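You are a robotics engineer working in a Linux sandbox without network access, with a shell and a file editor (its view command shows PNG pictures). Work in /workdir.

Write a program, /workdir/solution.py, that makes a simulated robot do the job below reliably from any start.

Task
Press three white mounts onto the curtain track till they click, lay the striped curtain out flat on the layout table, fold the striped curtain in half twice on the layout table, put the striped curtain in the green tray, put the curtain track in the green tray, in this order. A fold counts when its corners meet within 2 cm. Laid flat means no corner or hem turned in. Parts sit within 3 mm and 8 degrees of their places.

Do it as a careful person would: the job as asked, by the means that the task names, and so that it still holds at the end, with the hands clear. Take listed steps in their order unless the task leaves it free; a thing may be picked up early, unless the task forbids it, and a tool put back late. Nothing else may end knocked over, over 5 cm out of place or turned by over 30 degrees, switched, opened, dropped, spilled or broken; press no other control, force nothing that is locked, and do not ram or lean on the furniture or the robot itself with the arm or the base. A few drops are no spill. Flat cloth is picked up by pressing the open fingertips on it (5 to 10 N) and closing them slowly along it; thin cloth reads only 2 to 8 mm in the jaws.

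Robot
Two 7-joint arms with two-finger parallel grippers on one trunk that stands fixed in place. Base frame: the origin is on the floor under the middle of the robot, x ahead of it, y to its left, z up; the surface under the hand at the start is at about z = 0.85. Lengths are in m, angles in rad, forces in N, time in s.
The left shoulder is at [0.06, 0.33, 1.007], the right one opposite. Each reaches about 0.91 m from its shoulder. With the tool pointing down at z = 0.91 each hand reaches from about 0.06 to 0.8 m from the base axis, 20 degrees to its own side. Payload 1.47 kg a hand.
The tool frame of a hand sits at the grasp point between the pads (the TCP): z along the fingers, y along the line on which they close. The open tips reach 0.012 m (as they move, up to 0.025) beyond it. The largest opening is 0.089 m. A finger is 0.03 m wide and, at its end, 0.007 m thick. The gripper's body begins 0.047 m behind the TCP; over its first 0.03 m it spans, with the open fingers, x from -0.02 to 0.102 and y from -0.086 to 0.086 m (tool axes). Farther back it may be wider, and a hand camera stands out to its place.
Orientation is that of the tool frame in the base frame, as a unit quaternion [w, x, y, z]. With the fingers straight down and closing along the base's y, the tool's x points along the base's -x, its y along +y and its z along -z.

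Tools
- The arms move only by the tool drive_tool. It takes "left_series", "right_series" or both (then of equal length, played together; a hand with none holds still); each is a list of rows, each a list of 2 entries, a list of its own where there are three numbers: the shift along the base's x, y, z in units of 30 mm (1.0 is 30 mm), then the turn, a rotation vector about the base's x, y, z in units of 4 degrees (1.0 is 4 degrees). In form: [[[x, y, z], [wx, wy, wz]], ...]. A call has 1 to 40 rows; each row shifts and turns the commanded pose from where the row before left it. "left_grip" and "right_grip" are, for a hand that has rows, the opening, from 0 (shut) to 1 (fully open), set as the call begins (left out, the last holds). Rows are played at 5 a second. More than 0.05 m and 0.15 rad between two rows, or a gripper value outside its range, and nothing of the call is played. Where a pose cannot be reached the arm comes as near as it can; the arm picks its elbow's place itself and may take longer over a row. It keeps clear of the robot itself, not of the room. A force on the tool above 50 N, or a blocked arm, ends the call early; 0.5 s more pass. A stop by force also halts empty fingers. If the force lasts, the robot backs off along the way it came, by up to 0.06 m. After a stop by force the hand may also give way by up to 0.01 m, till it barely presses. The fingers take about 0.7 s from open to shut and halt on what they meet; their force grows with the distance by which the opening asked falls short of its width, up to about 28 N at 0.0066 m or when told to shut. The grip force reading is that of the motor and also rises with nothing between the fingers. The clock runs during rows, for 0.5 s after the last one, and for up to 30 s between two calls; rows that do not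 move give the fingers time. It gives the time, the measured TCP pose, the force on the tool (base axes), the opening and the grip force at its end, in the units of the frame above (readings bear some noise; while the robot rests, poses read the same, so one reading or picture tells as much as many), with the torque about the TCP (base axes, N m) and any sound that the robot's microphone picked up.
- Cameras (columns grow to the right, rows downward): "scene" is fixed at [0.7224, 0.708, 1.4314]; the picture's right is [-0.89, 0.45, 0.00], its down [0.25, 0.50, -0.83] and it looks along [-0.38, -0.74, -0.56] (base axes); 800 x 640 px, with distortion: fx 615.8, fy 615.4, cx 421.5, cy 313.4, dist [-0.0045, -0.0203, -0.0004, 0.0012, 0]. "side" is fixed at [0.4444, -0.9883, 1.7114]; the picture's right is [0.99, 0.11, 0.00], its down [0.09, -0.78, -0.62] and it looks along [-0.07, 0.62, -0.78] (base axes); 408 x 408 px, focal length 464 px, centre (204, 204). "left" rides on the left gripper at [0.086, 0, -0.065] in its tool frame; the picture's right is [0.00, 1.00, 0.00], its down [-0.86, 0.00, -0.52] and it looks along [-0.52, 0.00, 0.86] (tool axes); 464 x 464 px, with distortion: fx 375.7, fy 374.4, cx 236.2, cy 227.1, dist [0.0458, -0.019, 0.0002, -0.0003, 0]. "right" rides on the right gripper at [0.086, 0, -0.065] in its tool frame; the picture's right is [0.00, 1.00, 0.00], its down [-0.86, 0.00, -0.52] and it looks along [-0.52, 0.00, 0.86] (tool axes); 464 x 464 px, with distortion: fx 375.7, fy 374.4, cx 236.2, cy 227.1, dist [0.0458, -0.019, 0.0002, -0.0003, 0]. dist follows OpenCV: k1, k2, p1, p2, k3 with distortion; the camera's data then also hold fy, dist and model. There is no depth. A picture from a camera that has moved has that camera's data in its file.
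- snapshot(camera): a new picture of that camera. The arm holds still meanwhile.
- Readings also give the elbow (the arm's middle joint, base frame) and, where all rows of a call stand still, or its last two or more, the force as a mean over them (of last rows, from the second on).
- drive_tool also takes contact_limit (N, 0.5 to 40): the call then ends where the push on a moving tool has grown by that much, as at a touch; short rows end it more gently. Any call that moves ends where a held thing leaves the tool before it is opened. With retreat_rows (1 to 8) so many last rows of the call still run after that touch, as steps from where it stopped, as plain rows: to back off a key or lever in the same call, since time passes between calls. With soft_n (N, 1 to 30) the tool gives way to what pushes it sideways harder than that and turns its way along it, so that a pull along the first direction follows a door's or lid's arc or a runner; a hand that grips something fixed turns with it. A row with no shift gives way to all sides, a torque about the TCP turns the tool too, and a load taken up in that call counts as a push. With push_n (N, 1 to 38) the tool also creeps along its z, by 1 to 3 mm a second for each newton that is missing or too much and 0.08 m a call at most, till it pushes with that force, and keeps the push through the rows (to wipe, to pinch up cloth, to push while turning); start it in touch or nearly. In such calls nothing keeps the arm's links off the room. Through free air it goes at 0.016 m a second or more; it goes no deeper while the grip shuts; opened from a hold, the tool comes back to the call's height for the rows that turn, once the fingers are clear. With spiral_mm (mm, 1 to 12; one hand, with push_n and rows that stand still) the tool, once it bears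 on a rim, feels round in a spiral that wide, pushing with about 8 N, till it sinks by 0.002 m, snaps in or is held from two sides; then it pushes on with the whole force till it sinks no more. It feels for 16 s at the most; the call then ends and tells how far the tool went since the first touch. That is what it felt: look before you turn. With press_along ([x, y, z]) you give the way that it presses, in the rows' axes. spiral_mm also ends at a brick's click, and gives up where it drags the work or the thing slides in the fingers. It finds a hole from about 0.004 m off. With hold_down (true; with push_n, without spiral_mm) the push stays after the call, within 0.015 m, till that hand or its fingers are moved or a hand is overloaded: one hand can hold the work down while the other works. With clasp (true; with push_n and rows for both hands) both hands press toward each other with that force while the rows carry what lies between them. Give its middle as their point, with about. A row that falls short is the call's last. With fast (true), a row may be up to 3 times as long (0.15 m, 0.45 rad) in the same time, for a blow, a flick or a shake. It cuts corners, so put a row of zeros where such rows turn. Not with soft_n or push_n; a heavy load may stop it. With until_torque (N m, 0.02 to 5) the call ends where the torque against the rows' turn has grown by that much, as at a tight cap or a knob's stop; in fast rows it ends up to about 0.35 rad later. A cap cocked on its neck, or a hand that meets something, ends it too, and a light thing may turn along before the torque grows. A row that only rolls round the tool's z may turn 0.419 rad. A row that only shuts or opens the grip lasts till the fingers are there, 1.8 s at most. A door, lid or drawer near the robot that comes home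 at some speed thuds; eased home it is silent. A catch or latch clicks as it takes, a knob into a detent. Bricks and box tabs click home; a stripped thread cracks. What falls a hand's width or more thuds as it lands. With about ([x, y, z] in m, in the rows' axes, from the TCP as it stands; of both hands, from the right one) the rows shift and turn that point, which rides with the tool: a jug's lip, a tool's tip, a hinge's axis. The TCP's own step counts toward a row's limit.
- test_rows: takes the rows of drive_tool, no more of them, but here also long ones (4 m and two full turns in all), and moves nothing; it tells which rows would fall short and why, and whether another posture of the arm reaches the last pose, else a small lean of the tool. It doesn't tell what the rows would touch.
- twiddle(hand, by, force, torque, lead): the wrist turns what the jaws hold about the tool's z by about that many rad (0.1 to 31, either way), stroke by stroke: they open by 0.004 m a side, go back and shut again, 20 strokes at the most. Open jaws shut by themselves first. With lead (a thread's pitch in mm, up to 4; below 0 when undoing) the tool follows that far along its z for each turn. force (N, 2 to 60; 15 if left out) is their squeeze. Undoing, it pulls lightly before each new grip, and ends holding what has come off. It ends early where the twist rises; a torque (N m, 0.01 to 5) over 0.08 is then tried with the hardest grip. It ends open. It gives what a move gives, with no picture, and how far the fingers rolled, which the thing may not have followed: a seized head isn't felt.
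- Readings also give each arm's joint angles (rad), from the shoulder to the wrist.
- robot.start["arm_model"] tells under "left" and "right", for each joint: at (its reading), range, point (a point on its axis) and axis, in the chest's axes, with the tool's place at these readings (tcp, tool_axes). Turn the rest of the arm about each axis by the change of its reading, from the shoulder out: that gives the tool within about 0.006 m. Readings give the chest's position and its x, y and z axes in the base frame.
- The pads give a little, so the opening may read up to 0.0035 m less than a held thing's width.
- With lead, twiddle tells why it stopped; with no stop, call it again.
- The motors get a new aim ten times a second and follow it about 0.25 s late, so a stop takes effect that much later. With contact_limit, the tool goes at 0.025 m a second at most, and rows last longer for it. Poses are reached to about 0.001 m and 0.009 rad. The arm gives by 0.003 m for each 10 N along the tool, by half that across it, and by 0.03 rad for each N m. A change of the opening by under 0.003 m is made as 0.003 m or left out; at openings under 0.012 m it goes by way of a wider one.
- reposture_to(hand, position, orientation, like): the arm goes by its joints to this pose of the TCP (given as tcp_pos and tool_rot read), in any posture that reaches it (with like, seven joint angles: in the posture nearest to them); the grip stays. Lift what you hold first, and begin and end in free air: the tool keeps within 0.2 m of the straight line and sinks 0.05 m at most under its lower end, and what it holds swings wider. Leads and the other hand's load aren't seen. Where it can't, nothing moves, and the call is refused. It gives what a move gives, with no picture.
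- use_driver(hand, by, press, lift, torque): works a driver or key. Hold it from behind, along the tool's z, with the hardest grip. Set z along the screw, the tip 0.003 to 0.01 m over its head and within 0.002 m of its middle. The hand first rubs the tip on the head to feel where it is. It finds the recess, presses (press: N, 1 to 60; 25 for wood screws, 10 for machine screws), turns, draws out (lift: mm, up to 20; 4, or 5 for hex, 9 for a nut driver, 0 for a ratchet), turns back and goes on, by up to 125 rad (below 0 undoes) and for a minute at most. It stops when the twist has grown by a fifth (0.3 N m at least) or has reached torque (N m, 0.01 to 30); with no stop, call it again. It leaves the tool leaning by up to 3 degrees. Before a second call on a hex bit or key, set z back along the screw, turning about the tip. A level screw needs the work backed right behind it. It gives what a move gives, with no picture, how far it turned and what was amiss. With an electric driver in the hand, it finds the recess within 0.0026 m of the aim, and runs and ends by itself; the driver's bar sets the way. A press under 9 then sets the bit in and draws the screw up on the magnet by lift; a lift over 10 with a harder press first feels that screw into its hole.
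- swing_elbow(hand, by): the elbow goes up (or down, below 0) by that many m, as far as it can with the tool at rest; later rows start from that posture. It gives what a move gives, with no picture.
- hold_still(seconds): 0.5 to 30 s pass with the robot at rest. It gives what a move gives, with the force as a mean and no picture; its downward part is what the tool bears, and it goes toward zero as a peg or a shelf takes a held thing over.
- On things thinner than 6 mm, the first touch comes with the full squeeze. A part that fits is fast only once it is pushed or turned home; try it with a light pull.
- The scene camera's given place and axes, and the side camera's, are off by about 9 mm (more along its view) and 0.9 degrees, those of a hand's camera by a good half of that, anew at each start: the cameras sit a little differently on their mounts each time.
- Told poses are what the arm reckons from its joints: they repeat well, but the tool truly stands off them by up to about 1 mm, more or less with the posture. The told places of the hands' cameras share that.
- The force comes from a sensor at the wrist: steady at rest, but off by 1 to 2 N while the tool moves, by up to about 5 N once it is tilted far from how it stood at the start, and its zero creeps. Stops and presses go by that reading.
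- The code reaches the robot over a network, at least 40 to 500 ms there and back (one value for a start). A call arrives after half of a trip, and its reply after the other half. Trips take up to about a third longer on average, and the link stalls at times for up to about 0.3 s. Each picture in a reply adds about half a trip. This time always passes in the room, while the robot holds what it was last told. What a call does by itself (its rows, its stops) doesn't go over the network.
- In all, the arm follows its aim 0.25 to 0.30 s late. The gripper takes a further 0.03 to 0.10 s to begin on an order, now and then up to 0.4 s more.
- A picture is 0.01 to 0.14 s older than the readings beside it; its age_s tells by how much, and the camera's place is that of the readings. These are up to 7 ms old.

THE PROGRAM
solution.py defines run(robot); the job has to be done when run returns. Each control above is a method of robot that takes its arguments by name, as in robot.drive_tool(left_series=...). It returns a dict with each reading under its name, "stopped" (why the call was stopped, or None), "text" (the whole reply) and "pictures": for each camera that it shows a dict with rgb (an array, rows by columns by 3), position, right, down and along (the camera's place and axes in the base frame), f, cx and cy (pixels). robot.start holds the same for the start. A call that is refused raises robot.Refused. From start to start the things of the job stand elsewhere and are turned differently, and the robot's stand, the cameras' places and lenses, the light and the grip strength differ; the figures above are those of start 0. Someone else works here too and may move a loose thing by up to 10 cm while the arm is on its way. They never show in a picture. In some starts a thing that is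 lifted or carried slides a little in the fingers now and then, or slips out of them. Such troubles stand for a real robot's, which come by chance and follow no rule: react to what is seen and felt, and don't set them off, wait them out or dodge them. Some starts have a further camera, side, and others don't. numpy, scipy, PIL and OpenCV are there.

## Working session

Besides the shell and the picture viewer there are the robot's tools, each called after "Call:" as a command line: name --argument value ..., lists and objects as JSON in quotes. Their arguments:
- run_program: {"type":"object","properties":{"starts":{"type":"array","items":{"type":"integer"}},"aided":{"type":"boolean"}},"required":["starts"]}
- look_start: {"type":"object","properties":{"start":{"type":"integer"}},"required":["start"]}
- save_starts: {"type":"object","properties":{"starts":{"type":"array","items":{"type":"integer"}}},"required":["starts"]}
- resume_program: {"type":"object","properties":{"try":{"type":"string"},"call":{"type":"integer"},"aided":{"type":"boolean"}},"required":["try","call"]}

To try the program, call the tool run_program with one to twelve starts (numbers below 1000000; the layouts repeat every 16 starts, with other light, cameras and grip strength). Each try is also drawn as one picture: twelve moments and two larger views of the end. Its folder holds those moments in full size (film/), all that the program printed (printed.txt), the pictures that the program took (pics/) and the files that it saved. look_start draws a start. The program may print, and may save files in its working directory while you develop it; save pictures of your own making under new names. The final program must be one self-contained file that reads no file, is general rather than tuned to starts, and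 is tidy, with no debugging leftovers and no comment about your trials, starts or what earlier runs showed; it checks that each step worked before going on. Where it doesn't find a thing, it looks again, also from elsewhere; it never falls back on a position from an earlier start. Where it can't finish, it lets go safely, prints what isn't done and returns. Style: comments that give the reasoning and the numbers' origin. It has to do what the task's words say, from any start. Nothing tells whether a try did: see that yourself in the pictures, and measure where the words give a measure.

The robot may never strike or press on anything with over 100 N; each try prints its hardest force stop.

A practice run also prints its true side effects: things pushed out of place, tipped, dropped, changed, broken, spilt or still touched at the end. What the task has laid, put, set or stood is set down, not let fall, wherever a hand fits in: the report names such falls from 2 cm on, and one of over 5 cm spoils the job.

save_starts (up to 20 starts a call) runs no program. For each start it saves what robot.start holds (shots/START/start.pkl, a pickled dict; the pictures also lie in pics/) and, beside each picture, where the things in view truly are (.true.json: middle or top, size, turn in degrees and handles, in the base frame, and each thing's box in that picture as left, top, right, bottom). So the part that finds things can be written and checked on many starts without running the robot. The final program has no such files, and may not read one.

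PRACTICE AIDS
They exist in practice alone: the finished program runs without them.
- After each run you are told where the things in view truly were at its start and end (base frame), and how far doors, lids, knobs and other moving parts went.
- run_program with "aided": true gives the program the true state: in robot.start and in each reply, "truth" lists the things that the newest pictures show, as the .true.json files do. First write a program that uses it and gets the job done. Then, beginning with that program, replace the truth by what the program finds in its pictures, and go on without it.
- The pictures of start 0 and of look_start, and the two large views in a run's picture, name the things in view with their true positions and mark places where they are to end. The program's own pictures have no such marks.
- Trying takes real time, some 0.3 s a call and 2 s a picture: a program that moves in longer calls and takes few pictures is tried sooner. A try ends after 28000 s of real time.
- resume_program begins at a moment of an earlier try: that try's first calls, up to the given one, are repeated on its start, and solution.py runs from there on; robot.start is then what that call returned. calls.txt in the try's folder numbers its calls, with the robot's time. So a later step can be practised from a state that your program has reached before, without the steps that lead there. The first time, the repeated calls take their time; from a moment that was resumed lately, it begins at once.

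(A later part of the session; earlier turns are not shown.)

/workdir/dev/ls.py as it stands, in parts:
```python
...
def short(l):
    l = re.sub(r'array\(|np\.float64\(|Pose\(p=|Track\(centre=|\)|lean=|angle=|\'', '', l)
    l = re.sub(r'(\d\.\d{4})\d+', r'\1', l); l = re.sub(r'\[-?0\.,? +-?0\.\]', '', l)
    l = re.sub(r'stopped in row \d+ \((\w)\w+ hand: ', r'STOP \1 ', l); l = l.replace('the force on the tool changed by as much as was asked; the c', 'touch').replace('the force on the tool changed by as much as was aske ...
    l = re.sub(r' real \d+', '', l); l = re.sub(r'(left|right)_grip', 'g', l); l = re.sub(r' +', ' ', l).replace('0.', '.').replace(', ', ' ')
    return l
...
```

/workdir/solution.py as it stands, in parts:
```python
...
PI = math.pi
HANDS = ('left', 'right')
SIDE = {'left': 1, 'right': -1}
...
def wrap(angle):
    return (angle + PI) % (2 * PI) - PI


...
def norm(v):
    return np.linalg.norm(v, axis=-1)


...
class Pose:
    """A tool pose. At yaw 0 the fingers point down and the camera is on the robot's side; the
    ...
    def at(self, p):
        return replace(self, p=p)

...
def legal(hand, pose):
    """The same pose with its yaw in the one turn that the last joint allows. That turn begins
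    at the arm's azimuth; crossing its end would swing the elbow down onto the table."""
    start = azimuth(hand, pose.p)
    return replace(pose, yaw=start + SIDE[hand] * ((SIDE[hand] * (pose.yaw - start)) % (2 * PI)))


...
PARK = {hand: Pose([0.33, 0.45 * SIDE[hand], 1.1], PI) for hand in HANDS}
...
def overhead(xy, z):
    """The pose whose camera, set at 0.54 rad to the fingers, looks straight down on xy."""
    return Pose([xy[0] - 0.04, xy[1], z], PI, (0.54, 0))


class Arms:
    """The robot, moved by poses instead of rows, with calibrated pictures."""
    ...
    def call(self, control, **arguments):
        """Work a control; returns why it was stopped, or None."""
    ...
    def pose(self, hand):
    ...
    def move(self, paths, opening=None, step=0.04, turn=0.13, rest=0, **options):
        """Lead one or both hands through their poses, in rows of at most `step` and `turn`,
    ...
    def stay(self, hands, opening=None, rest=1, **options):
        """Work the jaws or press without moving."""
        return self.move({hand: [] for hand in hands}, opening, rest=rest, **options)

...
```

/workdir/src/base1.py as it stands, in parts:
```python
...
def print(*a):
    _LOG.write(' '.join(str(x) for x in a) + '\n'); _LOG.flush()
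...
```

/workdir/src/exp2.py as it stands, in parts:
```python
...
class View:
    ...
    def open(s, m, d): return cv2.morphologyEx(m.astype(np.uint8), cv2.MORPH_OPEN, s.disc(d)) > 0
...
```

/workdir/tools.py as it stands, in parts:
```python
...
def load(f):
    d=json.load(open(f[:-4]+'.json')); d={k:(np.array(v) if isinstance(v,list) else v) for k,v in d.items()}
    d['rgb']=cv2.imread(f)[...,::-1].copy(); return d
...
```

View /workdir/view/m.png

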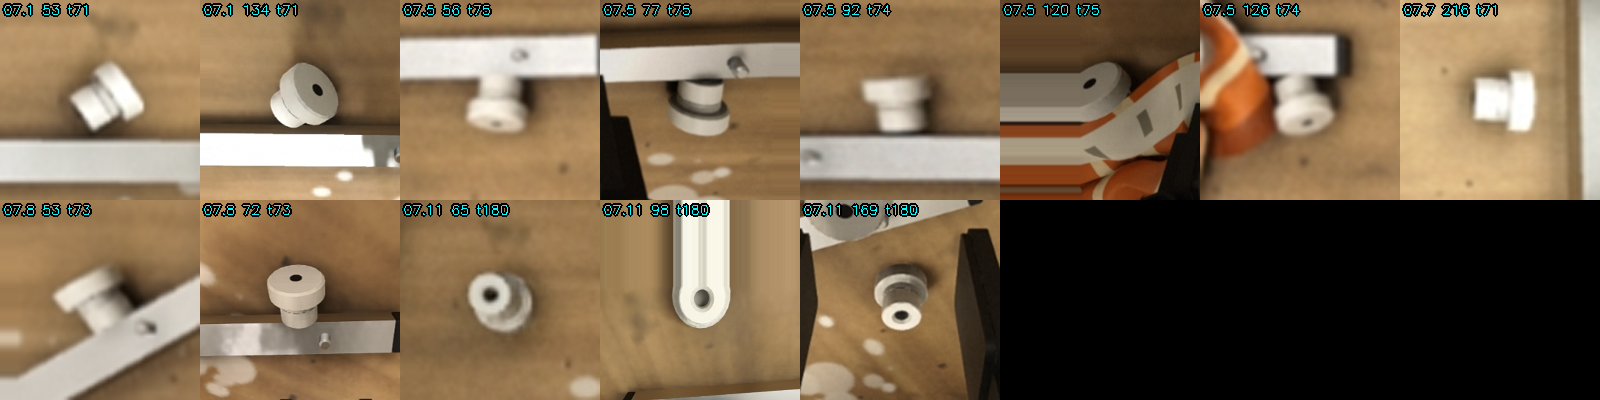

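```bash
cd /workdir; python3 dev/ls.py 007_start11 53 59 -am | cut -c1-230; python3 dev/ls.py 007_start11 93 98 -am | cut -c1-230; for n in 0 2 4 6 9 10; do grep -A12 "^> press " runs/007_start$n/log.txt | grep "^> press\|contact_limit\|push_n\|RESULT" | sed 's/the force on the tool changed by as much as was asked; the c/touch/; s/stopped in row 1 ([a-z]* hand)//; s/the [a-z]* tool went since the first touch//; s/it sank and bears again, or is held from two sides; the comm*/sank/; s/real [0-9]*//; s/| [lr] \[0.3[23][0-9]*, -*0.4[45].*gf0...//;s/Pose(p=array(//; s/, yaw.*//; s/ w0.*//' | cut -c1-170; done | grep -v RESULT | head -70
```

```text
 [53 drive r2 {} t=63] | r [.6486 -.0123 .915] F[.2 -.1 -.1] w.0252 gf27.8
53 > press right [.6518 .001  .8909] yaw=-1.8345 
 [54 drive r1 {contact_limit: 4} t=64] | r [.6491 -.0106 .9118] F[.2 -.2 .0] w.0252 gf27.7
    T track [.54 .03 .86]; [.614 .13 .861]; [.649 -.012 .894]; [.663 .184 .861];
 [55 drive r1 {push_n: 25 spiral_mm: 4} t=82] the right tool went since the first touch: [.0004 -.0007 -.0003] | r [.6497 -.0109 .8905] F[.7 2.2 6.3] w.0252 gf27.6
    T track [.541 .029 .86] y-15.0 t1; [.614 .13 .861]; [.65 -.012 .873] y19.0 t1; [.663 .184 .861];
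 [56 drive r6 {} t=84] | r [.6508 -.0081 .8907] F[-.8 -5.9 2.0] w.0252 gf27.6
 [57 drive r1 {} t=84] | r [.6508 -.0079 .8907] F[-.1 -6.9 19.8] w.0252 gf27.9
    T track [.541 .031 .86]; [.614 .13 .861]; [.65 -.009 .873]; [.663 .184 .861];
 [58 drive r5 {push_n: 35} t=86] | r [.651 -.0064 .8871] F[-3.9 -9.2 33.5] w.0252 gf27.5
58 PRESSRESULT 3 0
 [59 snaps {camera: right} t=86]
 [93 drive l1 {contact_limit: 4} t=122] | l [.659 .0206 .9125] F[.1 -.1 .6] w.0255 gf27.3
    T track [.546 .03 .86]; [.659 .022 .894]; [.638 -.065 .861] y-77.0 t180; [.663 .184 .861];
 [94 drive l1 {push_n: 25 spiral_mm: 4} t=140] the left tool went since the first touch: [.001 .0 -.0001] | l [.6603 .0204 .8871] F[-2.9 .1 7.8] w.0255 gf27.6
    T track [.546 .017 .86]; [.661 .021 .869]; [.638 -.065 .861] y-77.0 t180; [.663 .184 .861];
 [95 drive l8 {} t=142] | l [.6576 .0088 .8871] F[1.0 1.0 15.5] w.0255 gf27.4
    T track [.544 .009 .86]; [.658 .01 .869] y9.0 t1; [.638 -.065 .861] y-77.0 t180; [.663 .184 .861];
 [96 drive l1 {} t=143] | l [.6576 .0088 .8871] F[.9 1.0 15.6] w.0255 gf27.4
 [97 drive l5 {push_n: 35} t=145] | l [.6577 .009 .8868] F[-3.0 5.7 34.9] w.0255 gf27.5
97 PRESSRESULT 3 0
 [98 snaps {camera: left} t=145]
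> press left [ 0.3524, -0.1514,  0.8911])
[43 drive l1 {'contact_limit': 4} t=50 ] : touch  | l [0.3527, -0.1513, 0.8972] F[-0.3, 0.3, 0.2]
[44 drive l1 {'push_n': 25, 'spiral_mm': 4} t=53 ] : sank : [-0.0002, -0.0002, -0.006] heard: snap | l [0.3528, -0.1521, 0.8913] F[-0.5, 0.6, 1.6]
> press left [ 0.4633, -0.1218,  0.8912])
[65 drive l1 {'contact_limit': 4} t=77 ] : touch  | l [0.4637, -0.1223, 0.8973] F[-0.1, 0.5, 0.1]
[66 drive l1 {'push_n': 25, 'spiral_mm': 4} t=80 ] : sank : [0.0008, 0.0001, -0.0062] heard: snap | l [0.465, -0.1229, 0.8909] F[-1.0, 0.5, 1.7]
> press right [ 0.5751, -0.0896,  0.8918])
[106 drive r1 {'contact_limit': 4} t=127 ] : the force on the tool changed by as much as was asked; the   | r [0.5749, -0.0902, 0.8994] F[-0.5, 0.1, 0.1]
[107 drive r1 {'push_n': 25, 'spiral_mm': 4} t=138 ] : sank : [0.0047, -0.0031, -0.0102] heard: snap | r [0.5798, -0.093, 0.8892] F[-0.9, 0.3, 1.3]
> press left [ 0.3973, -0.1775,  0.8911])
[45 drive l1 {'contact_limit': 4} t=54 ] : touch  | l [0.3975, -0.1775, 0.8927] F[-0.1, 0.1, 0.2]
[46 drive l1 {'push_n': 25, 'spiral_mm': 3} t=71 ]  : [-0.0034, -0.001, 0.0] | l [0.3949, -0.179, 0.8923] F[2.2, -1.7, 7.3]
[47 drive l5 {'push_n': 25} t=73 ]  heard: snap | l [0.3955, -0.1799, 0.8909] F[-3.8, 5.8, 24.7]
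> press left [ 0.4958, -0.1213,  0.8909])
[68 drive l1 {'contact_limit': 4} t=99 ] : touch  | l [0.4957, -0.1214, 0.8972] F[0.1, 0.3, 0.1]
[69 drive l1 {'push_n': 25, 'spiral_mm': 3} t=102 ] : sank : [0.0004, 0.0007, -0.006] heard: snap | l [0.4965, -0.1211, 0.8913] F[-0.4, 1.1, 1.7]
> press left [ 0.4779, -0.1434,  0.8918])
[43 drive l1 {'contact_limit': 4} t=50 ] : touch  | l [0.4779, -0.1429, 0.8973] F[0.0, 0.4, -0.1]
[44 drive l1 {'push_n': 25, 'spiral_mm': 4} t=68 ]  : [-0.0006, -0.0003, -0.0001] | l [0.4774, -0.1443, 0.8928] F[-2.0, 0.1, 8.1]
[45 drive l5 {'push_n': 25} t=69 ]  heard: snap | l [0.4789, -0.1455, 0.8913] F[-6.0, 3.8, 24.5]
> press left [ 0.5601, -0.0647,  0.8917])
[68 drive l1 {'contact_limit': 4} t=95 ]   | l [0.56, -0.064, 0.8933] F[0.2, 0.1, -0.7]
[69 drive l5 {'push_n': 25} t=96 ]  heard: snap | l [0.5624, -0.0658, 0.8915] F[-5.8, 3.9, 22.8]
> press left [0.6426, 0.0159, 0.8909])
[88 drive l1 {'contact_limit': 4} t=118 ] : touch  | l [0.643, 0.0161, 0.8922] F[0.4, 0.2, 0.2]
[89 drive l5 {'push_n': 25} t=120 ]  heard: snap | l [0.645, 0.0152, 0.8908] F[-6.6, 4.0, 23.9]
> press left [ 0.5698, -0.0503,  0.8912])
[43 drive l1 {'contact_limit': 4} t=78 ] : touch  | l [0.57, -0.05, 0.8923] F[-0.1, 0.2, 0.7]
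[44 drive l1 {'push_n': 25, 'spiral_mm': 3} t=96 ]  : [-0.0034, -0.0001, 0.0] | l [0.5668, -0.0505, 0.8921] F[0.3, -0.8, 8.1]
[45 drive l5 {'push_n': 25} t=98 ]  heard: snap | l [0.5671, -0.0508, 0.8907] F[-3.7, 3.8, 24.9]
> press right [0.5362, 0.06  , 0.8908])
[67 drive r1 {'contact_limit': 4} t=135 ] : the force on the tool changed by as much as was asked; the   | r [0.537, 0.0602, 0.8968] F[0.4, 0.2, 0.0]
[68 drive r1 {'push_n': 25, 'spiral_mm': 3} t=153 ]  : [-0.0032, -0.0002, -0.0001] | r [0.534, 0.0603, 0.892] F[1.4, -2.2, 7.6]
[69 drive r5 {'push_n': 25} t=155 ]  heard: snap | r [0.5352, 0.0616, 0.8907] F[-3.5, -5.1, 23.6]
> press right [0.5023, 0.1726, 0.8908])
[106 drive r1 {'contact_limit': 4} t=218 ]   | r [0.5028, 0.1726, 0.8918] F[0.7, 0.6, 0.5]
[107 drive r1 {'push_n': 25, 'spiral_mm': 3} t=236 ]  : [0.0007, -0.0034, 0.0] | r [0.5037, 0.1696, 0.8917] F[3.1, 2.4, 7.2]
[108 drive r5 {'push_n': 25} t=238 ]  heard: snap | r [0.5041, 0.1699, 0.8905] F[-3.6, -4.5, 24.0]
> press left [0.613 , 0.0589, 0.8909])
[45 drive l1 {'contact_limit': 4} t=57 ] : touch  | l [0.6123, 0.0588, 0.8921] F[0.1, -0.1, 0.5]
[46 drive l5 {'push_n': 25, 'soft_n': 2} t=58 ]  heard: snap | l [0.6148, 0.0581, 0.8903] F[-4.7, 2.5, 23.2]
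> press left [0.5041, 0.0898, 0.8918])
[68 drive l1 {'contact_limit': 4} t=83 ] : touch  | l [0.5043, 0.0885, 0.8964] F[-0.5, 0.1, 0.7]
[69 drive l5 {'push_n': 25, 'soft_n': 2} t=85 ]  heard: snap | l [0.5049, 0.0889, 0.8896] F[-7.7, 4.0, 24.4]
> press right [0.3945, 0.1191, 0.8913])
[90 drive r1 {'contact_limit': 4} t=111 ] : the force on the tool changed by as much as was asked; the   | r [0.3947, 0.1186, 0.8926] F[-0.2, 0.2, 0.6]
[91 drive r5 {'push_n': 25, 'soft_n': 2} t=112 ]  heard: snap | r [0.3957, 0.1208, 0.8911] F[-3.3, -3.9, 22.9]
> press left [ 0.3721, -0.1478,  0.891 ])
[43 drive l1 {'contact_limit': 4} t=48 ] : touch  | l [0.3721, -0.1472, 0.8965] F[0.1, 0.0, 0.0]
[44 drive l1 {'push_n': 25, 'spiral_mm': 3} t=51 ] : sank : [0.0006, -0.0002, -0.0058] heard: snap | l [0.3734, -0.1485, 0.8911] F[-0.4, 0.5, 1.4]
> press right [ 0.4849, -0.1196,  0.8914])
[65 drive r1 {'contact_limit': 4} t=76 ] : the force on the tool changed by as much as was asked; the   | r [0.4854, -0.1194, 0.8968] F[-0.2, -0.1, 0.0]
[66 drive r1 {'push_n': 25, 'spiral_mm': 3} t=78 ] : sank : [0.0004, -0.0004, -0.0054] heard: snap | r [0.4859, -0.1202, 0.8909] F[-1.2, -1.1, 4.5]
> press left [ 0.5959, -0.0878,  0.8907])
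[89 drive l1 {'contact_limit': 4} t=104 ]   | l [0.5953, -0.0872, 0.8919] F[0.4, 0.5, 0.6]
[90 drive l1 {'push_n': 25, 'spiral_mm': 3} t=121 ]  : [0.0016, -0.0026, -0.0001] | l [0.5974, -0.0901, 0.8918] F[1.8, 2.5, 7.7]
[91 drive l5 {'push_n': 25} t=122 ]  heard: snap | l [0.5979, -0.0912, 0.8903] F[-3.8, 6.1, 23.0]
```

```bash
cd /workdir; python3 dev/ls.py 007_start11 47 53 -am | cut -c1-200; sed -n 47,53p runs/007_start11/calls.txt; cat prog/*.py > solution.py; cat >> solution.py <<'EOF'
def run(robot):
    a = Arms(robot); h = 'right'
    def show(t=''): print(t, a.readings[h + '_tcp_pos'], a.readings[h + '_joint angles'], a.readings[h + '_elbow'], a.readings['stopped'])
    show('start')
    print([j['range'] for j in robot.start.get('arm_model', {}).get(h, {}).get('joints', [])])
    print(robot.test_rows(right_series=[[[0.26, 0.8, 0], [0, 0, 0]], [[0, 0, -1], [0, 0, 0]]])['text'][:600])
    g = a.pose(h).at([0.6518, 0.001, 0.902])
    a.move({h: g}); show('1')
    a.stay([h], rest=10); show('stay')
    a.move({h: g}); show('2')
    a.call('swing_elbow', hand=h, by=0.1); show('swing')
    a.move({h: g}); show('3')
EOF
```

```text
 [47 snaps {camera: right} t=57]
47 < find_held_mount [ .5042 -.0594]
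 [48 drive r10 {} t=59] | r [.6446 -.0216 .9215] F[.0 .2 .2] w.0252 gf28.1
    T track [.54 .03 .86]; [.614 .13 .861]; [.644 -.023 .904]; [.663 .184 .861];
 [49 snaps {camera: right} t=59]
49 < find_stud [.652 .0004]
49 < find_held_mount [ .6449 -.0222]
 [50 drive r1 {} t=60] | r [.6476 -.0137 .9217] F[-.2 .3 -.5] w.0252 gf28.0
    T track [.54 .03 .86]; [.614 .13 .861]; [.647 -.015 .904]; [.663 .184 .861];
 [51 drive r2 {} t=61] | r [.6482 -.0132 .9195] F[.3 .0 -.1] w.0252 gf27.9
    T track [.54 .03 .86]; [.614 .13 .861]; [.648 -.015 .901]; [.663 .184 .861];
 [52 drive r2 {} t=62] | r [.6487 -.0123 .9161] F[.2 -.1 -.2] w.0252 gf27.2
    T track [.54 .03 .86]; [.614 .13 .861]; [.648 -.014 .898]; [.663 .184 .861];
 [53 drive r2 {} t=63] | r [.6486 -.0123 .915] F[.2 -.1 -.1] w.0252 gf27.8
53 > press right [.6518 .001  .8909] yaw=-1.8345 
47 56.8 s snapshot
48 59.4 s drive_tool
49 59.5 s snapshot
50 60.4 s drive_tool
51 61.1 s drive_tool
52 61.9 s drive_tool
53 62.7 s drive_tool
```

Call:
resume_program --try "007_start11" --call 48

```text
start 11: the program ran to its end; ended at 66 s after 6 calls; force stops 0; side effects: kit mount1 is still touched; picture: runs/008_start11/film.png
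truly, at the start (base frame, m): curtain track middle [0.751, -0.066, 0.86], turned 63.0 degrees; track mount middle [0.614, 0.13, 0.861], turned 98.0 degrees; track mount middle [0.503, -0.06, 0.861], turned -24.0 degrees; track mount middle [0.663, 0.184, 0.861], turned 134.0 degrees; striped curtain middle [0.47, 0.255, 0.865], its own corners [[0.448, 0.366, 0.851], [0.362, 0.259, 0.858], [0.579, 0.195, 0.851], [0.556, 0.349, 0.851]], 29% lying open; layout table top [0.54, -0.15, 0.85], turned -90.0 degrees; green tray top [0.485, -0.53, 0.854], turned -90.0 degrees
truly, at the end (base frame, m): curtain track middle [0.54, 0.03, 0.86], turned -15.0 degrees; track mount middle [0.614, 0.13, 0.861], turned 98.0 degrees; track mount middle [0.648, -0.012, 0.893], turned 21.0 degrees; track mount middle [0.663, 0.184, 0.861], turned 134.0 degrees; striped curtain middle [0.47, 0.255, 0.865], its own corners [[0.448, 0.366, 0.851], [0.362, 0.259, 0.858], [0.579, 0.195, 0.851], [0.556, 0.349, 0.851]], 29% lying open; layout table top [0.54, -0.15, 0.85], turned -90.0 degrees; green tray top [0.485, -0.53, 0.854], turned -90.0 degrees; fabric swatch middle [0.95, -0.088, 0.852], its own corners [[0.85, -0.039, 0.851], [0.851, -0.039, 0.854], [1.05, -0.044, 0.853], [1.049, -0.042, 0.851]], 52% lying open; van curtain middle [0.48, 0.599, 0.851], its own corners [[0.317, 0.809, 0.851], [0.317, 0.405, 0.851], [0.635, 0.397, 0.851], [0.634, 0.799, 0.851]], 100% lying open; fabric swatch middle [0.95, 0.152, 0.852], its own corners [[0.85, 0.201, 0.851], [0.851, 0.201, 0.854], [1.05, 0.196, 0.853], [1.049, 0.198, 0.851]], 52% lying open; fabric swatch middle [0.95, -0.328, 0.852], its own corners [[0.85, -0.279, 0.851], [0.851, -0.279, 0.854], [1.05, -0.284, 0.853], [1.049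, -0.282, 0.851]], 51% lying open
start [0.6448, -0.0216, 0.9215] [3.051, -1.084, -1.885, 1.059, -1.0, 1.566, -0.421] [0.3302, -0.304, 1.1301] None
[]
right hand would fall short: row 1 (row 1: joint 1 at its end (1 is at the shoulder); short by 0.017 m and 0.0 rad; another posture of the arm reaches the last pose)
1 [0.6482, -0.0124, 0.9124] [3.058, -1.274, -1.59, 1.009, -1.311, 1.71, -0.365] [0.3441, -0.3009, 1.0912] None
stay [0.6481, -0.0123, 0.9125] [3.058, -1.274, -1.59, 1.009, -1.309, 1.709, -0.365] [0.3441, -0.3009, 1.0912] None
2 [0.648, -0.0121, 0.9114] [3.056, -1.276, -1.592, 1.011, -1.309, 1.707, -0.365] [0.344, -0.302, 1.0909] None
swing [0.6481, -0.012, 0.9116] [3.06, -1.255, -1.63, 1.009, -1.271, 1.688, -0.37] [0.3431, -0.3011, 1.0951] None
3 [0.6484, -0.011, 0.9112] [3.061, -1.281, -1.585, 1.004, -1.318, 1.712, -0.365] [0.344, -0.2999, 1.0901] None
```

```bash
cd /workdir; python3 - <<'EOF'
import pickle
d=pickle.load(open('/workdir/shots/1/start.pkl','rb'))['arm_model']
for h in d:
    print(h)
    m=d[h]
    for k,v in m.items():
        if isinstance(v,list) and isinstance(v[0],dict):
            for j in v: print('  ',j)
        else: print('  ',k,v)
EOF
grep -h "elb" runs/005_start1/log.txt | sed 's/F \[.*gf [0-9.]*//' | sed -n '12,24p'; grep -c swing runs/007*/log.txt | tr '\n' ' '; python3 dev/ls.py 007_start6 125 300 -c | cut -c1-300
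```

```text
left
   at [1.41686, -0.8772, -0.48904, 1.95861, -0.40195, 1.96542, -2.21587]
   range [[-3.05433, 3.05433], [-2.02458, 2.05949], [-3.05433, 3.05433], [-0.05236, 3.15905], [-3.05433, 3.05433], [-1.65806, 3.10669], [-3.05433, 3.05433]]
   point [[0.06, 0.33, 0.0], [0.06, 0.33, 0.0], [0.0254, 0.5526, 0.1873], [0.0544, 0.5271, 0.2229], [0.252, 0.3151, 0.4211], [0.252, 0.3151, 0.4211], [0.2978, 0.2541, 0.3243]]
   axis [[0.0, 0.0, -1.0], [0.9882, 0.1534, 0.0], [0.1179, -0.7599, -0.6393], [0.8262, 0.4322, -0.3613], [-0.5545, 0.7369, -0.3867], [0.7992, 0.6011, -0.0006], [-0.001, 0.0023, 1.0]]
   slides [False, False, False, False, False, False, False]
   tcp [0.2979, 0.2537, 0.1745]
   tool_axes [[-1.0, 0.0002, -0.001], [0.0002, 1.0, -0.0023], [0.001, -0.0023, -1.0]]
right
   at [0.77597, -0.23318, -0.1014, 1.89229, -0.02531, 1.48021, -2.46266]
   range [[-3.05433, 3.05433], [-2.02458, 2.05949], [-3.05433, 3.05433], [-0.05236, 3.15905], [-3.05433, 3.05433], [-1.65806, 3.10669], [-3.05433, 3.05433]]
   point [[0.06, -0.33, 0.0], [0.06, -0.33, 0.0], [0.0117, -0.3774, 0.2851], [0.0517, -0.3456, 0.2971], [0.3236, -0.1283, 0.3437], [0.3236, -0.1283, 0.3437], [0.3829, -0.0807, 0.2467]]
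   axis [[0.0, 0.0, 1.0], [-0.7004, 0.7138, 0.0], [-0.1649, -0.1618, 0.973], [-0.6265, 0.7791, 0.0234], [0.7748, 0.6258, -0.0895], [-0.6284, 0.7779, -0.0019], [0.0019, -0.0009, -1.0]]
   slides [False, False, False, False, False, False, False]
   tcp [0.3832, -0.0808, 0.0969]
   tool_axes [[-1.0, -0.0007, -0.0019], [-0.0007, 1.0, -0.0009], [0.0019, -0.0009, -1.0]]
    left [0.3299, 0.4494, 1.0999] yaw 180 lean [-0.  0.]  j7 -0.183 elb 1.269
    left [0.628, 0.2631, 0.8794] yaw 180 lean [0. 0.]  j7 0.075 elb 1.252
    left [0.3726, 0.1079, 0.9026] yaw 152 lean [0. 0.]  j7 0.106 elb 1.3039
    left [0.3783, 0.1046, 0.8944] yaw 151 lean [ 1. -1.]  j7 0.096 elb 1.3049
    right [0.5211, 0.0616, 0.878] yaw -193 lean [ 0. -0.]  j7 0.864 elb 1.232
    right [0.6895, -0.4184, 0.883] yaw -270 lean [0. 0.]  j7 1.227 elb 1.2001
    left [0.5177, 0.2148, 0.878] yaw 90 lean [-0.  0.]  j7 -1.361 elb 1.2909
    left [0.5182, 0.2146, 0.8761] yaw 90 lean [-0.  0.]  j7 -1.365 elb 1.2911
    left [0.5187, 0.2145, 0.8764] yaw 90 lean [0. 0.]  j7 -1.363 elb 1.2911
    left [0.4787, -0.1891, 0.9009] yaw 90 lean [ 0. -0.]  j7 -0.7 elb 1.1809
    left [0.5815, 0.1224, 0.8793] yaw 255 lean [-0. -0.]  j7 1.522 elb 1.253
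    left [0.5821, 0.122, 0.8758] yaw 255 lean [-0. -0.]  j7 1.52 elb 1.2521
    left [0.5822, 0.1213, 0.8764] yaw 255 lean [-0. -0.]  j7 1.522 elb 1.2521
runs/007_start0/log.txt:0 runs/007_start1/log.txt:1 runs/007_start10/log.txt:7 runs/007_start11/log.txt:1 runs/007_start2/log.txt:0 runs/007_start3/log.txt:0 runs/007_start4/log.txt:0 runs/007_start5/log.txt:1 runs/007_start6/log.txt:3 runs/007_start7/log.txt:0 runs/007_start8/log.txt:1 runs/007_start9/log.txt:0 129 < scene [.5379 .0596] 1.8514 loose [] bare [] edge .2040
129 > move_track [ .64 -.41] 1.5707
132 > take right [.5442 .0346 .8785] yaw=-1.2837 [ . -.] .018
144 < scene [ .6405 -.4216] 1.5743 loose [] bare [] edge .2040
144 > lay_flat
146 < cloth flaw inf rag .021 box [[.287 .28] [.476 .213] [.489 .427] [.281 .471]] corners []
146 > drag
146 > pinch {left: [.4619 .2462 .879 ] yaw=1.5707 } .035
    T curtain [[.314 .192 .851] [.315 .054 .851] [.492 -.148 .861] [.607 .085 .851]] top .89 open .51
158 < cloth flaw inf rag .013 box [[.338 -.031] [.465 -.231] [.613 .103] [.309 .203]] corners [([.608 .086] 1 ([.318 .189] None ([.307 .141] None]
158 > lay {left: [.333  .1789 .879 ] yaw=2.8896  right: [.5905 .0895 .879 ] yaw=-3.7174 } {left: 1.5707 right: -4.7123} .32
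158 > pinch {left: [.333  .1789 .879 ] yaw=2.8896  right: [.5905 .0895 .879 ] yaw=-3.7174 }
    T curtain [[.685 .165 .854] [.293 .125 .851] [.335 -.182 .851] [.686 -.163 .851]] top .866 open .9
172 < cloth flaw inf rag .012 box [[.313 -.18] [.692 -.163] [.689 .165] [.307 .141]] corners []
172 > lay {left: [ .327 -.164 .879] yaw=3.1880  right: [ .671 -.148 .879] yaw=-3.0951 } {left: 1.5707 right: -4.7123} .4
172 > pinch {left: [ .327 -.164 .879] yaw=3.1880  right: [ .671 -.148 .879] yaw=-3.0951 }
    T curtain [[.258 -.196 .861] [.252 .19 .872] [.249 .169 1.174] [.249 -.19 1.184]] top 1.186 open .07
    T curtain [[.327 -.195 .86] [.349 .209 .855] [.641 .167 .862] [.651 -.188 .861]] top .875 open .91
187 < cloth flaw inf rag .008 box [[.324 -.197] [.652 -.198] [.669 .175] [.344 .203]] corners [([.326 -.198] None ([.658 -.187] 0 ([.348 .208] None]
187 > lay {left: [.3513 .1903 .879 ] yaw=4.5370  right: [ .3325 -.1805 .879 ] yaw=-4.7649 } {left: 4.7123 right: -4.7123} .4
187 > pinch {left: [.3513 .1903 .879 ] yaw=4.5370  right: [ .3325 -.1805 .879 ] yaw=-4.7649 }
    T curtain [[.66 -.2 .862] [.647 .206 .851] [.317 .202 .851] [.335 -.202 .851]] top .865 open .97
201 < cloth flaw .013 rag .007 box [[.332 -.208] [.656 -.201] [.646 .208] [.313 .202]] corners [([.33 -.197] 1 ([.659 -.201] None ([.646 .207] None ([.315 .201] 0]
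201 < cloth flaw .013 rag .007 box [[.332 -.208] [.656 -.201] [.646 .208] [.313 .202]] corners [([.33 -.197] 1 ([.659 -.201] None ([.646 .207] None ([.315 .201] 0]
201 > fold
201 > pinch {left: [.6402 .1908 .879 ] yaw=-1.5347  right: [ .6494 -.1841 .879 ] yaw=1.6068 }
    T curtain [[.393 -.195 .873] [.344 .201 .856] [.334 .202 .851] [.358 -.204 .851]] top .873 open .45
211 < cloth flaw inf rag .006 box [[.348 -.206] [.486 -.209] [.483 .209] [.327 .203]] corners [([.327 .204] None]
211 > turn
211 > pinch {left: [.3331 .1858 .879 ] yaw=-1.5409  right: [ .3533 -.1891 .879 ] yaw=4.7422 }
    T curtain [[.261 -.002 .851] [.664 -.009 .852] [.5 .244 .851] [.277 -.06 .864]] top .883 open .52
222 < cloth flaw inf rag .044 box [[.245 -.046] [.699 -.002] [.548 .249] [.265 .033]] corners [([.281 -.066] 0 ([.671 -.01] None ([.499 .247] 0]
222 > fold
222 > pinch {left: [.5483 .2313 .879 ] yaw=-1.1914  right: [.6876 .0115 .879 ] yaw=1.9501 }
227 < pinch False
230 < cloth flaw inf rag .044 box [[.245 -.046] [.699 -.002] [.548 .249] [.266 .032]] corners [([.282 -.065] 0 ([.672 -.01] None ([.499 .247] 0]
230 > into_tray
233 < find_tray ([ .386 -.431] .0
233 > pinch {right: [ .4702 -.0186 .879 ] yaw=-2.7613 }
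240 < pinch False
240 < into_tray [ .386 -.326] .0
240 > into_tray [ .386 -.326] .0
    T curtain [[.271 -.007 .852] [.665 -.008 .851] [.5 .244 .851] [.283 -.065 .864]] top .882 open .51
242 > move_track [ .386 -.326] .0 .854
248 > move_track [ .386 -.326] .0 .854
254 > move_track [ .386 -.326] .0 .854
260 > move_track [ .386 -.326] .0 .854
266 > move_track [ .386 -.326] .0 .854
272 > move_track [ .386 -.326] .0 .854
277 END cpu 22.1671
```

```bash
cd /workdir; cat prog/*.py > solution.py; cat >> solution.py <<'EOF'
import os
def run(robot):
    n = int(os.getcwd().split('start')[-1]); a = Arms(robot); L = open('log.txt', 'w')
    def show(t, goals={}):
        for h in HANDS:
            print(t, h[0], np.round(a.readings[h + '_joint angles'], 1).tolist(), 'elb', np.round(a.readings[h + '_elbow'], 2).tolist(), 'err %.0f' % (1000 * norm(a.pose(h).p - goals[h].p)) if h in goals else '', end=' | ', file=L)
        print('t %.0f' % a.readings['clock'], file=L, flush=True)
    def go(t, goals):
        ends = {hand: legal(hand, goals.get(hand, PARK[hand])) for hand in HANDS}
        a.move(ends, step=0.07, turn=0.28, rest=1, fast=True); show(t, goals)
    show('start')
    if n % 3 == 1: go('near', {h: Pose([0.42, 0.25 * SIDE[h], 1.1], PI) for h in HANDS})
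    if n % 3 == 2: go('survey', {h: overhead((0.52, 0.27 * SIDE[h]), 1.26) for h in HANDS})
    if n % 3:
        for h in HANDS:
            q = a.readings[h + '_joint angles']; like = [q[0] - PI, -q[1], wrap(q[2] + PI)] + list(q[3:])
            try: a.call('reposture_to', hand=h, position=a.readings[h + '_tcp_pos'], orientation=a.readings[h + '_tool_rot'], like=like)
            except robot.Refused as e: print('refused', e, file=L)
        show('rep')
    for k in range(2):
        go('survey', {h: overhead((0.52, 0.27 * SIDE[h]), 1.26) for h in HANDS})
        for h in HANDS:
            go('far', {h: Pose([0.7, 0.2 * SIDE[h], 0.97], PI)})
            go('cross', {h: Pose([0.64, 0.0, 0.97], -PI / 2 * SIDE[h])})
            go('cross2', {h: Pose([0.46, -0.19 * SIDE[h], 0.97], PI / 2 * SIDE[h])})
        go('look', {'left': overhead((0.4, 0), 1.33)})
        go('pair', {'left': Pose([0.33, 0.18, 0.97], 2.9), 'right': Pose([0.59, 0.09, 0.97], -3.7)})
        go('hang', {'left': Pose([0.22, 0.14, 1.28], 1.57), 'right': Pose([0.22, -0.14, 1.28], -4.71)})
        go('laid', {'left': Pose([0.69, 0.14, 0.95], 1.57), 'right': Pose([0.69, -0.14, 0.95], -4.71)})
        go('near', {'left': Pose([0.3, 0.14, 0.95], 4.71), 'right': Pose([0.3, -0.14, 0.95], -4.71)})
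        go('tray', {'right': Pose([0.42, -0.6, 0.97], -PI)})
EOF
```

```text
(no output)
```

Call:
run_program --starts '[0,1,2]'

```text
start 0: the program ran to its end; ended at 73 s after 26 calls; force stops 0; side effects: none; picture: runs/009_start0/film.png
truly, at the start (base frame, m): curtain track middle [0.461, -0.178, 0.86], turned -17.0 degrees; track mount middle [0.642, 0.292, 0.861], turned -148.0 degrees; track mount middle [0.693, -0.101, 0.861], turned -2.0 degrees; track mount middle [0.687, 0.17, 0.861], turned -55.0 degrees; striped curtain middle [0.343, 0.159, 0.866], its own corners [[0.33, 0.263, 0.851], [0.237, 0.146, 0.857], [0.45, 0.076, 0.851], [0.456, 0.247, 0.851]], 25% lying open; layout table top [0.44, -0.2, 0.85], turned -90.0 degrees; green tray top [0.385, -0.58, 0.854], turned -90.0 degrees
truly, at the end (base frame, m): curtain track middle [0.461, -0.178, 0.86], turned -17.0 degrees; track mount middle [0.642, 0.292, 0.861], turned -148.0 degrees; track mount middle [0.693, -0.101, 0.861], turned -2.0 degrees; track mount middle [0.687, 0.17, 0.861], turned -55.0 degrees; striped curtain middle [0.343, 0.159, 0.866], its own corners [[0.33, 0.263, 0.851], [0.237, 0.146, 0.857], [0.45, 0.076, 0.851], [0.456, 0.247, 0.851]], 25% lying open; layout table top [0.44, -0.2, 0.85], turned -90.0 degrees; green tray top [0.385, -0.58, 0.854], turned -90.0 degrees; kit tray middle [0.385, -0.58, 0.867], turned -90.0 degrees; van curtain middle [0.38, 0.549, 0.851], its own corners [[0.217, 0.759, 0.851], [0.217, 0.355, 0.851], [0.535, 0.347, 0.851], [0.534, 0.749, 0.851]], 100% lying open; lining carpet piece middle [0.452, -0.882, 0.851], its own corners [[0.33, -0.757, 0.854], [0.325, -0.995, 0.851], [0.566, -1.002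, 0.852], [0.571, -0.763, 0.851]], 100% lying open; fabric swatch middle [0.85, -0.618, 0.852], its own corners [[0.75, -0.569, 0.851], [0.751, -0.569, 0.854], [0.95, -0.574, 0.853], [0.949, -0.572, 0.851]], 51% lying open

start 1: the program ran to its end; ended at 83 s after 29 calls; force stops 0; side effects: none; picture: runs/009_start1/film.png
truly, at the start (base frame, m): curtain track middle [0.598, 0.0, 0.86], turned -118.0 degrees; track mount middle [0.696, 0.197, 0.861], turned -83.0 degrees; track mount middle [0.638, 0.317, 0.861], turned 95.0 degrees; track mount middle [0.628, 0.263, 0.861], turned -121.0 degrees; striped curtain middle [0.42, 0.329, 0.865], its own corners [[0.405, 0.436, 0.851], [0.309, 0.327, 0.851], [0.538, 0.25, 0.851], [0.475, 0.412, 0.854]], 27% lying open; layout table top [0.49, -0.05, 0.85], turned -90.0 degrees; green tray top [0.435, -0.43, 0.854], turned -90.0 degrees; kit tray middle [0.435, -0.43, 0.867], turned -90.0 degrees
truly, at the end (base frame, m): curtain track middle [0.598, 0.0, 0.86], turned -118.0 degrees; track mount middle [0.696, 0.197, 0.861], turned -83.0 degrees; track mount middle [0.638, 0.317, 0.861], turned 95.0 degrees; track mount middle [0.628, 0.263, 0.861], turned -121.0 degrees; striped curtain middle [0.42, 0.329, 0.865], its own corners [[0.405, 0.436, 0.851], [0.309, 0.327, 0.851], [0.538, 0.25, 0.851], [0.475, 0.412, 0.854]], 27% lying open; layout table top [0.49, -0.05, 0.85], turned -90.0 degrees; green tray top [0.435, -0.43, 0.854], turned -90.0 degrees; lining carpet piece middle [0.502, -0.732, 0.851], its own corners [[0.38, -0.607, 0.854], [0.375, -0.845, 0.851], [0.616, -0.852, 0.852], [0.621, -0.613, 0.851]], 100% lying open; kit tray middle [0.435, -0.43, 0.867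], turned -90.0 degrees; van curtain middle [0.43, 0.699, 0.851], its own corners [[0.267, 0.909, 0.851], [0.267, 0.505, 0.851], [0.585, 0.497, 0.851], [0.584, 0.899, 0.851]], 100% lying open

start 2: the program ran to its end; ended at 89 s after 29 calls; force stops 0; side effects: none; picture: runs/009_start2/film.png
truly, at the start (base frame, m): curtain track middle [0.623, -0.159, 0.86], turned 87.0 degrees; track mount middle [0.613, 0.039, 0.861], turned 8.0 degrees; track mount middle [0.697, -0.12, 0.861], turned -12.0 degrees; track mount middle [0.51, 0.138, 0.861], turned -68.0 degrees; striped curtain middle [0.315, 0.329, 0.869], its own corners [[0.294, 0.44, 0.851], [0.204, 0.316, 0.852], [0.415, 0.228, 0.851], [0.408, 0.413, 0.851]], 24% lying open; layout table top [0.44, -0.05, 0.85], turned -90.0 degrees; green tray top [0.385, -0.43, 0.854], turned -90.0 degrees; kit tray middle [0.385, -0.43, 0.867], turned -90.0 degrees
truly, at the end (base frame, m): curtain track middle [0.623, -0.159, 0.86], turned 87.0 degrees; track mount middle [0.613, 0.039, 0.861], turned 8.0 degrees; track mount middle [0.697, -0.12, 0.861], turned -12.0 degrees; track mount middle [0.51, 0.138, 0.861], turned -68.0 degrees; striped curtain middle [0.315, 0.329, 0.869], its own corners [[0.294, 0.44, 0.851], [0.204, 0.316, 0.852], [0.415, 0.228, 0.851], [0.408, 0.413, 0.851]], 24% lying open; layout table top [0.44, -0.05, 0.85], turned -90.0 degrees; green tray top [0.385, -0.43, 0.854], turned -90.0 degrees; lining carpet piece middle [0.452, -0.732, 0.851], its own corners [[0.33, -0.607, 0.854], [0.325, -0.845, 0.851], [0.566, -0.852, 0.852], [0.571, -0.613, 0.851]], 100% lying open; kit tray middle [0.385, -0.43, 0.867], turned -90.0 degrees; van curtain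 middle [0.38, 0.699, 0.851], its own corners [[0.217, 0.909, 0.851], [0.217, 0.505, 0.851], [0.535, 0.497, 0.851], [0.534, 0.899, 0.851]], 100% lying open; dust mask middle [0.8, -0.78, 0.882], turned 20.0 degrees
```

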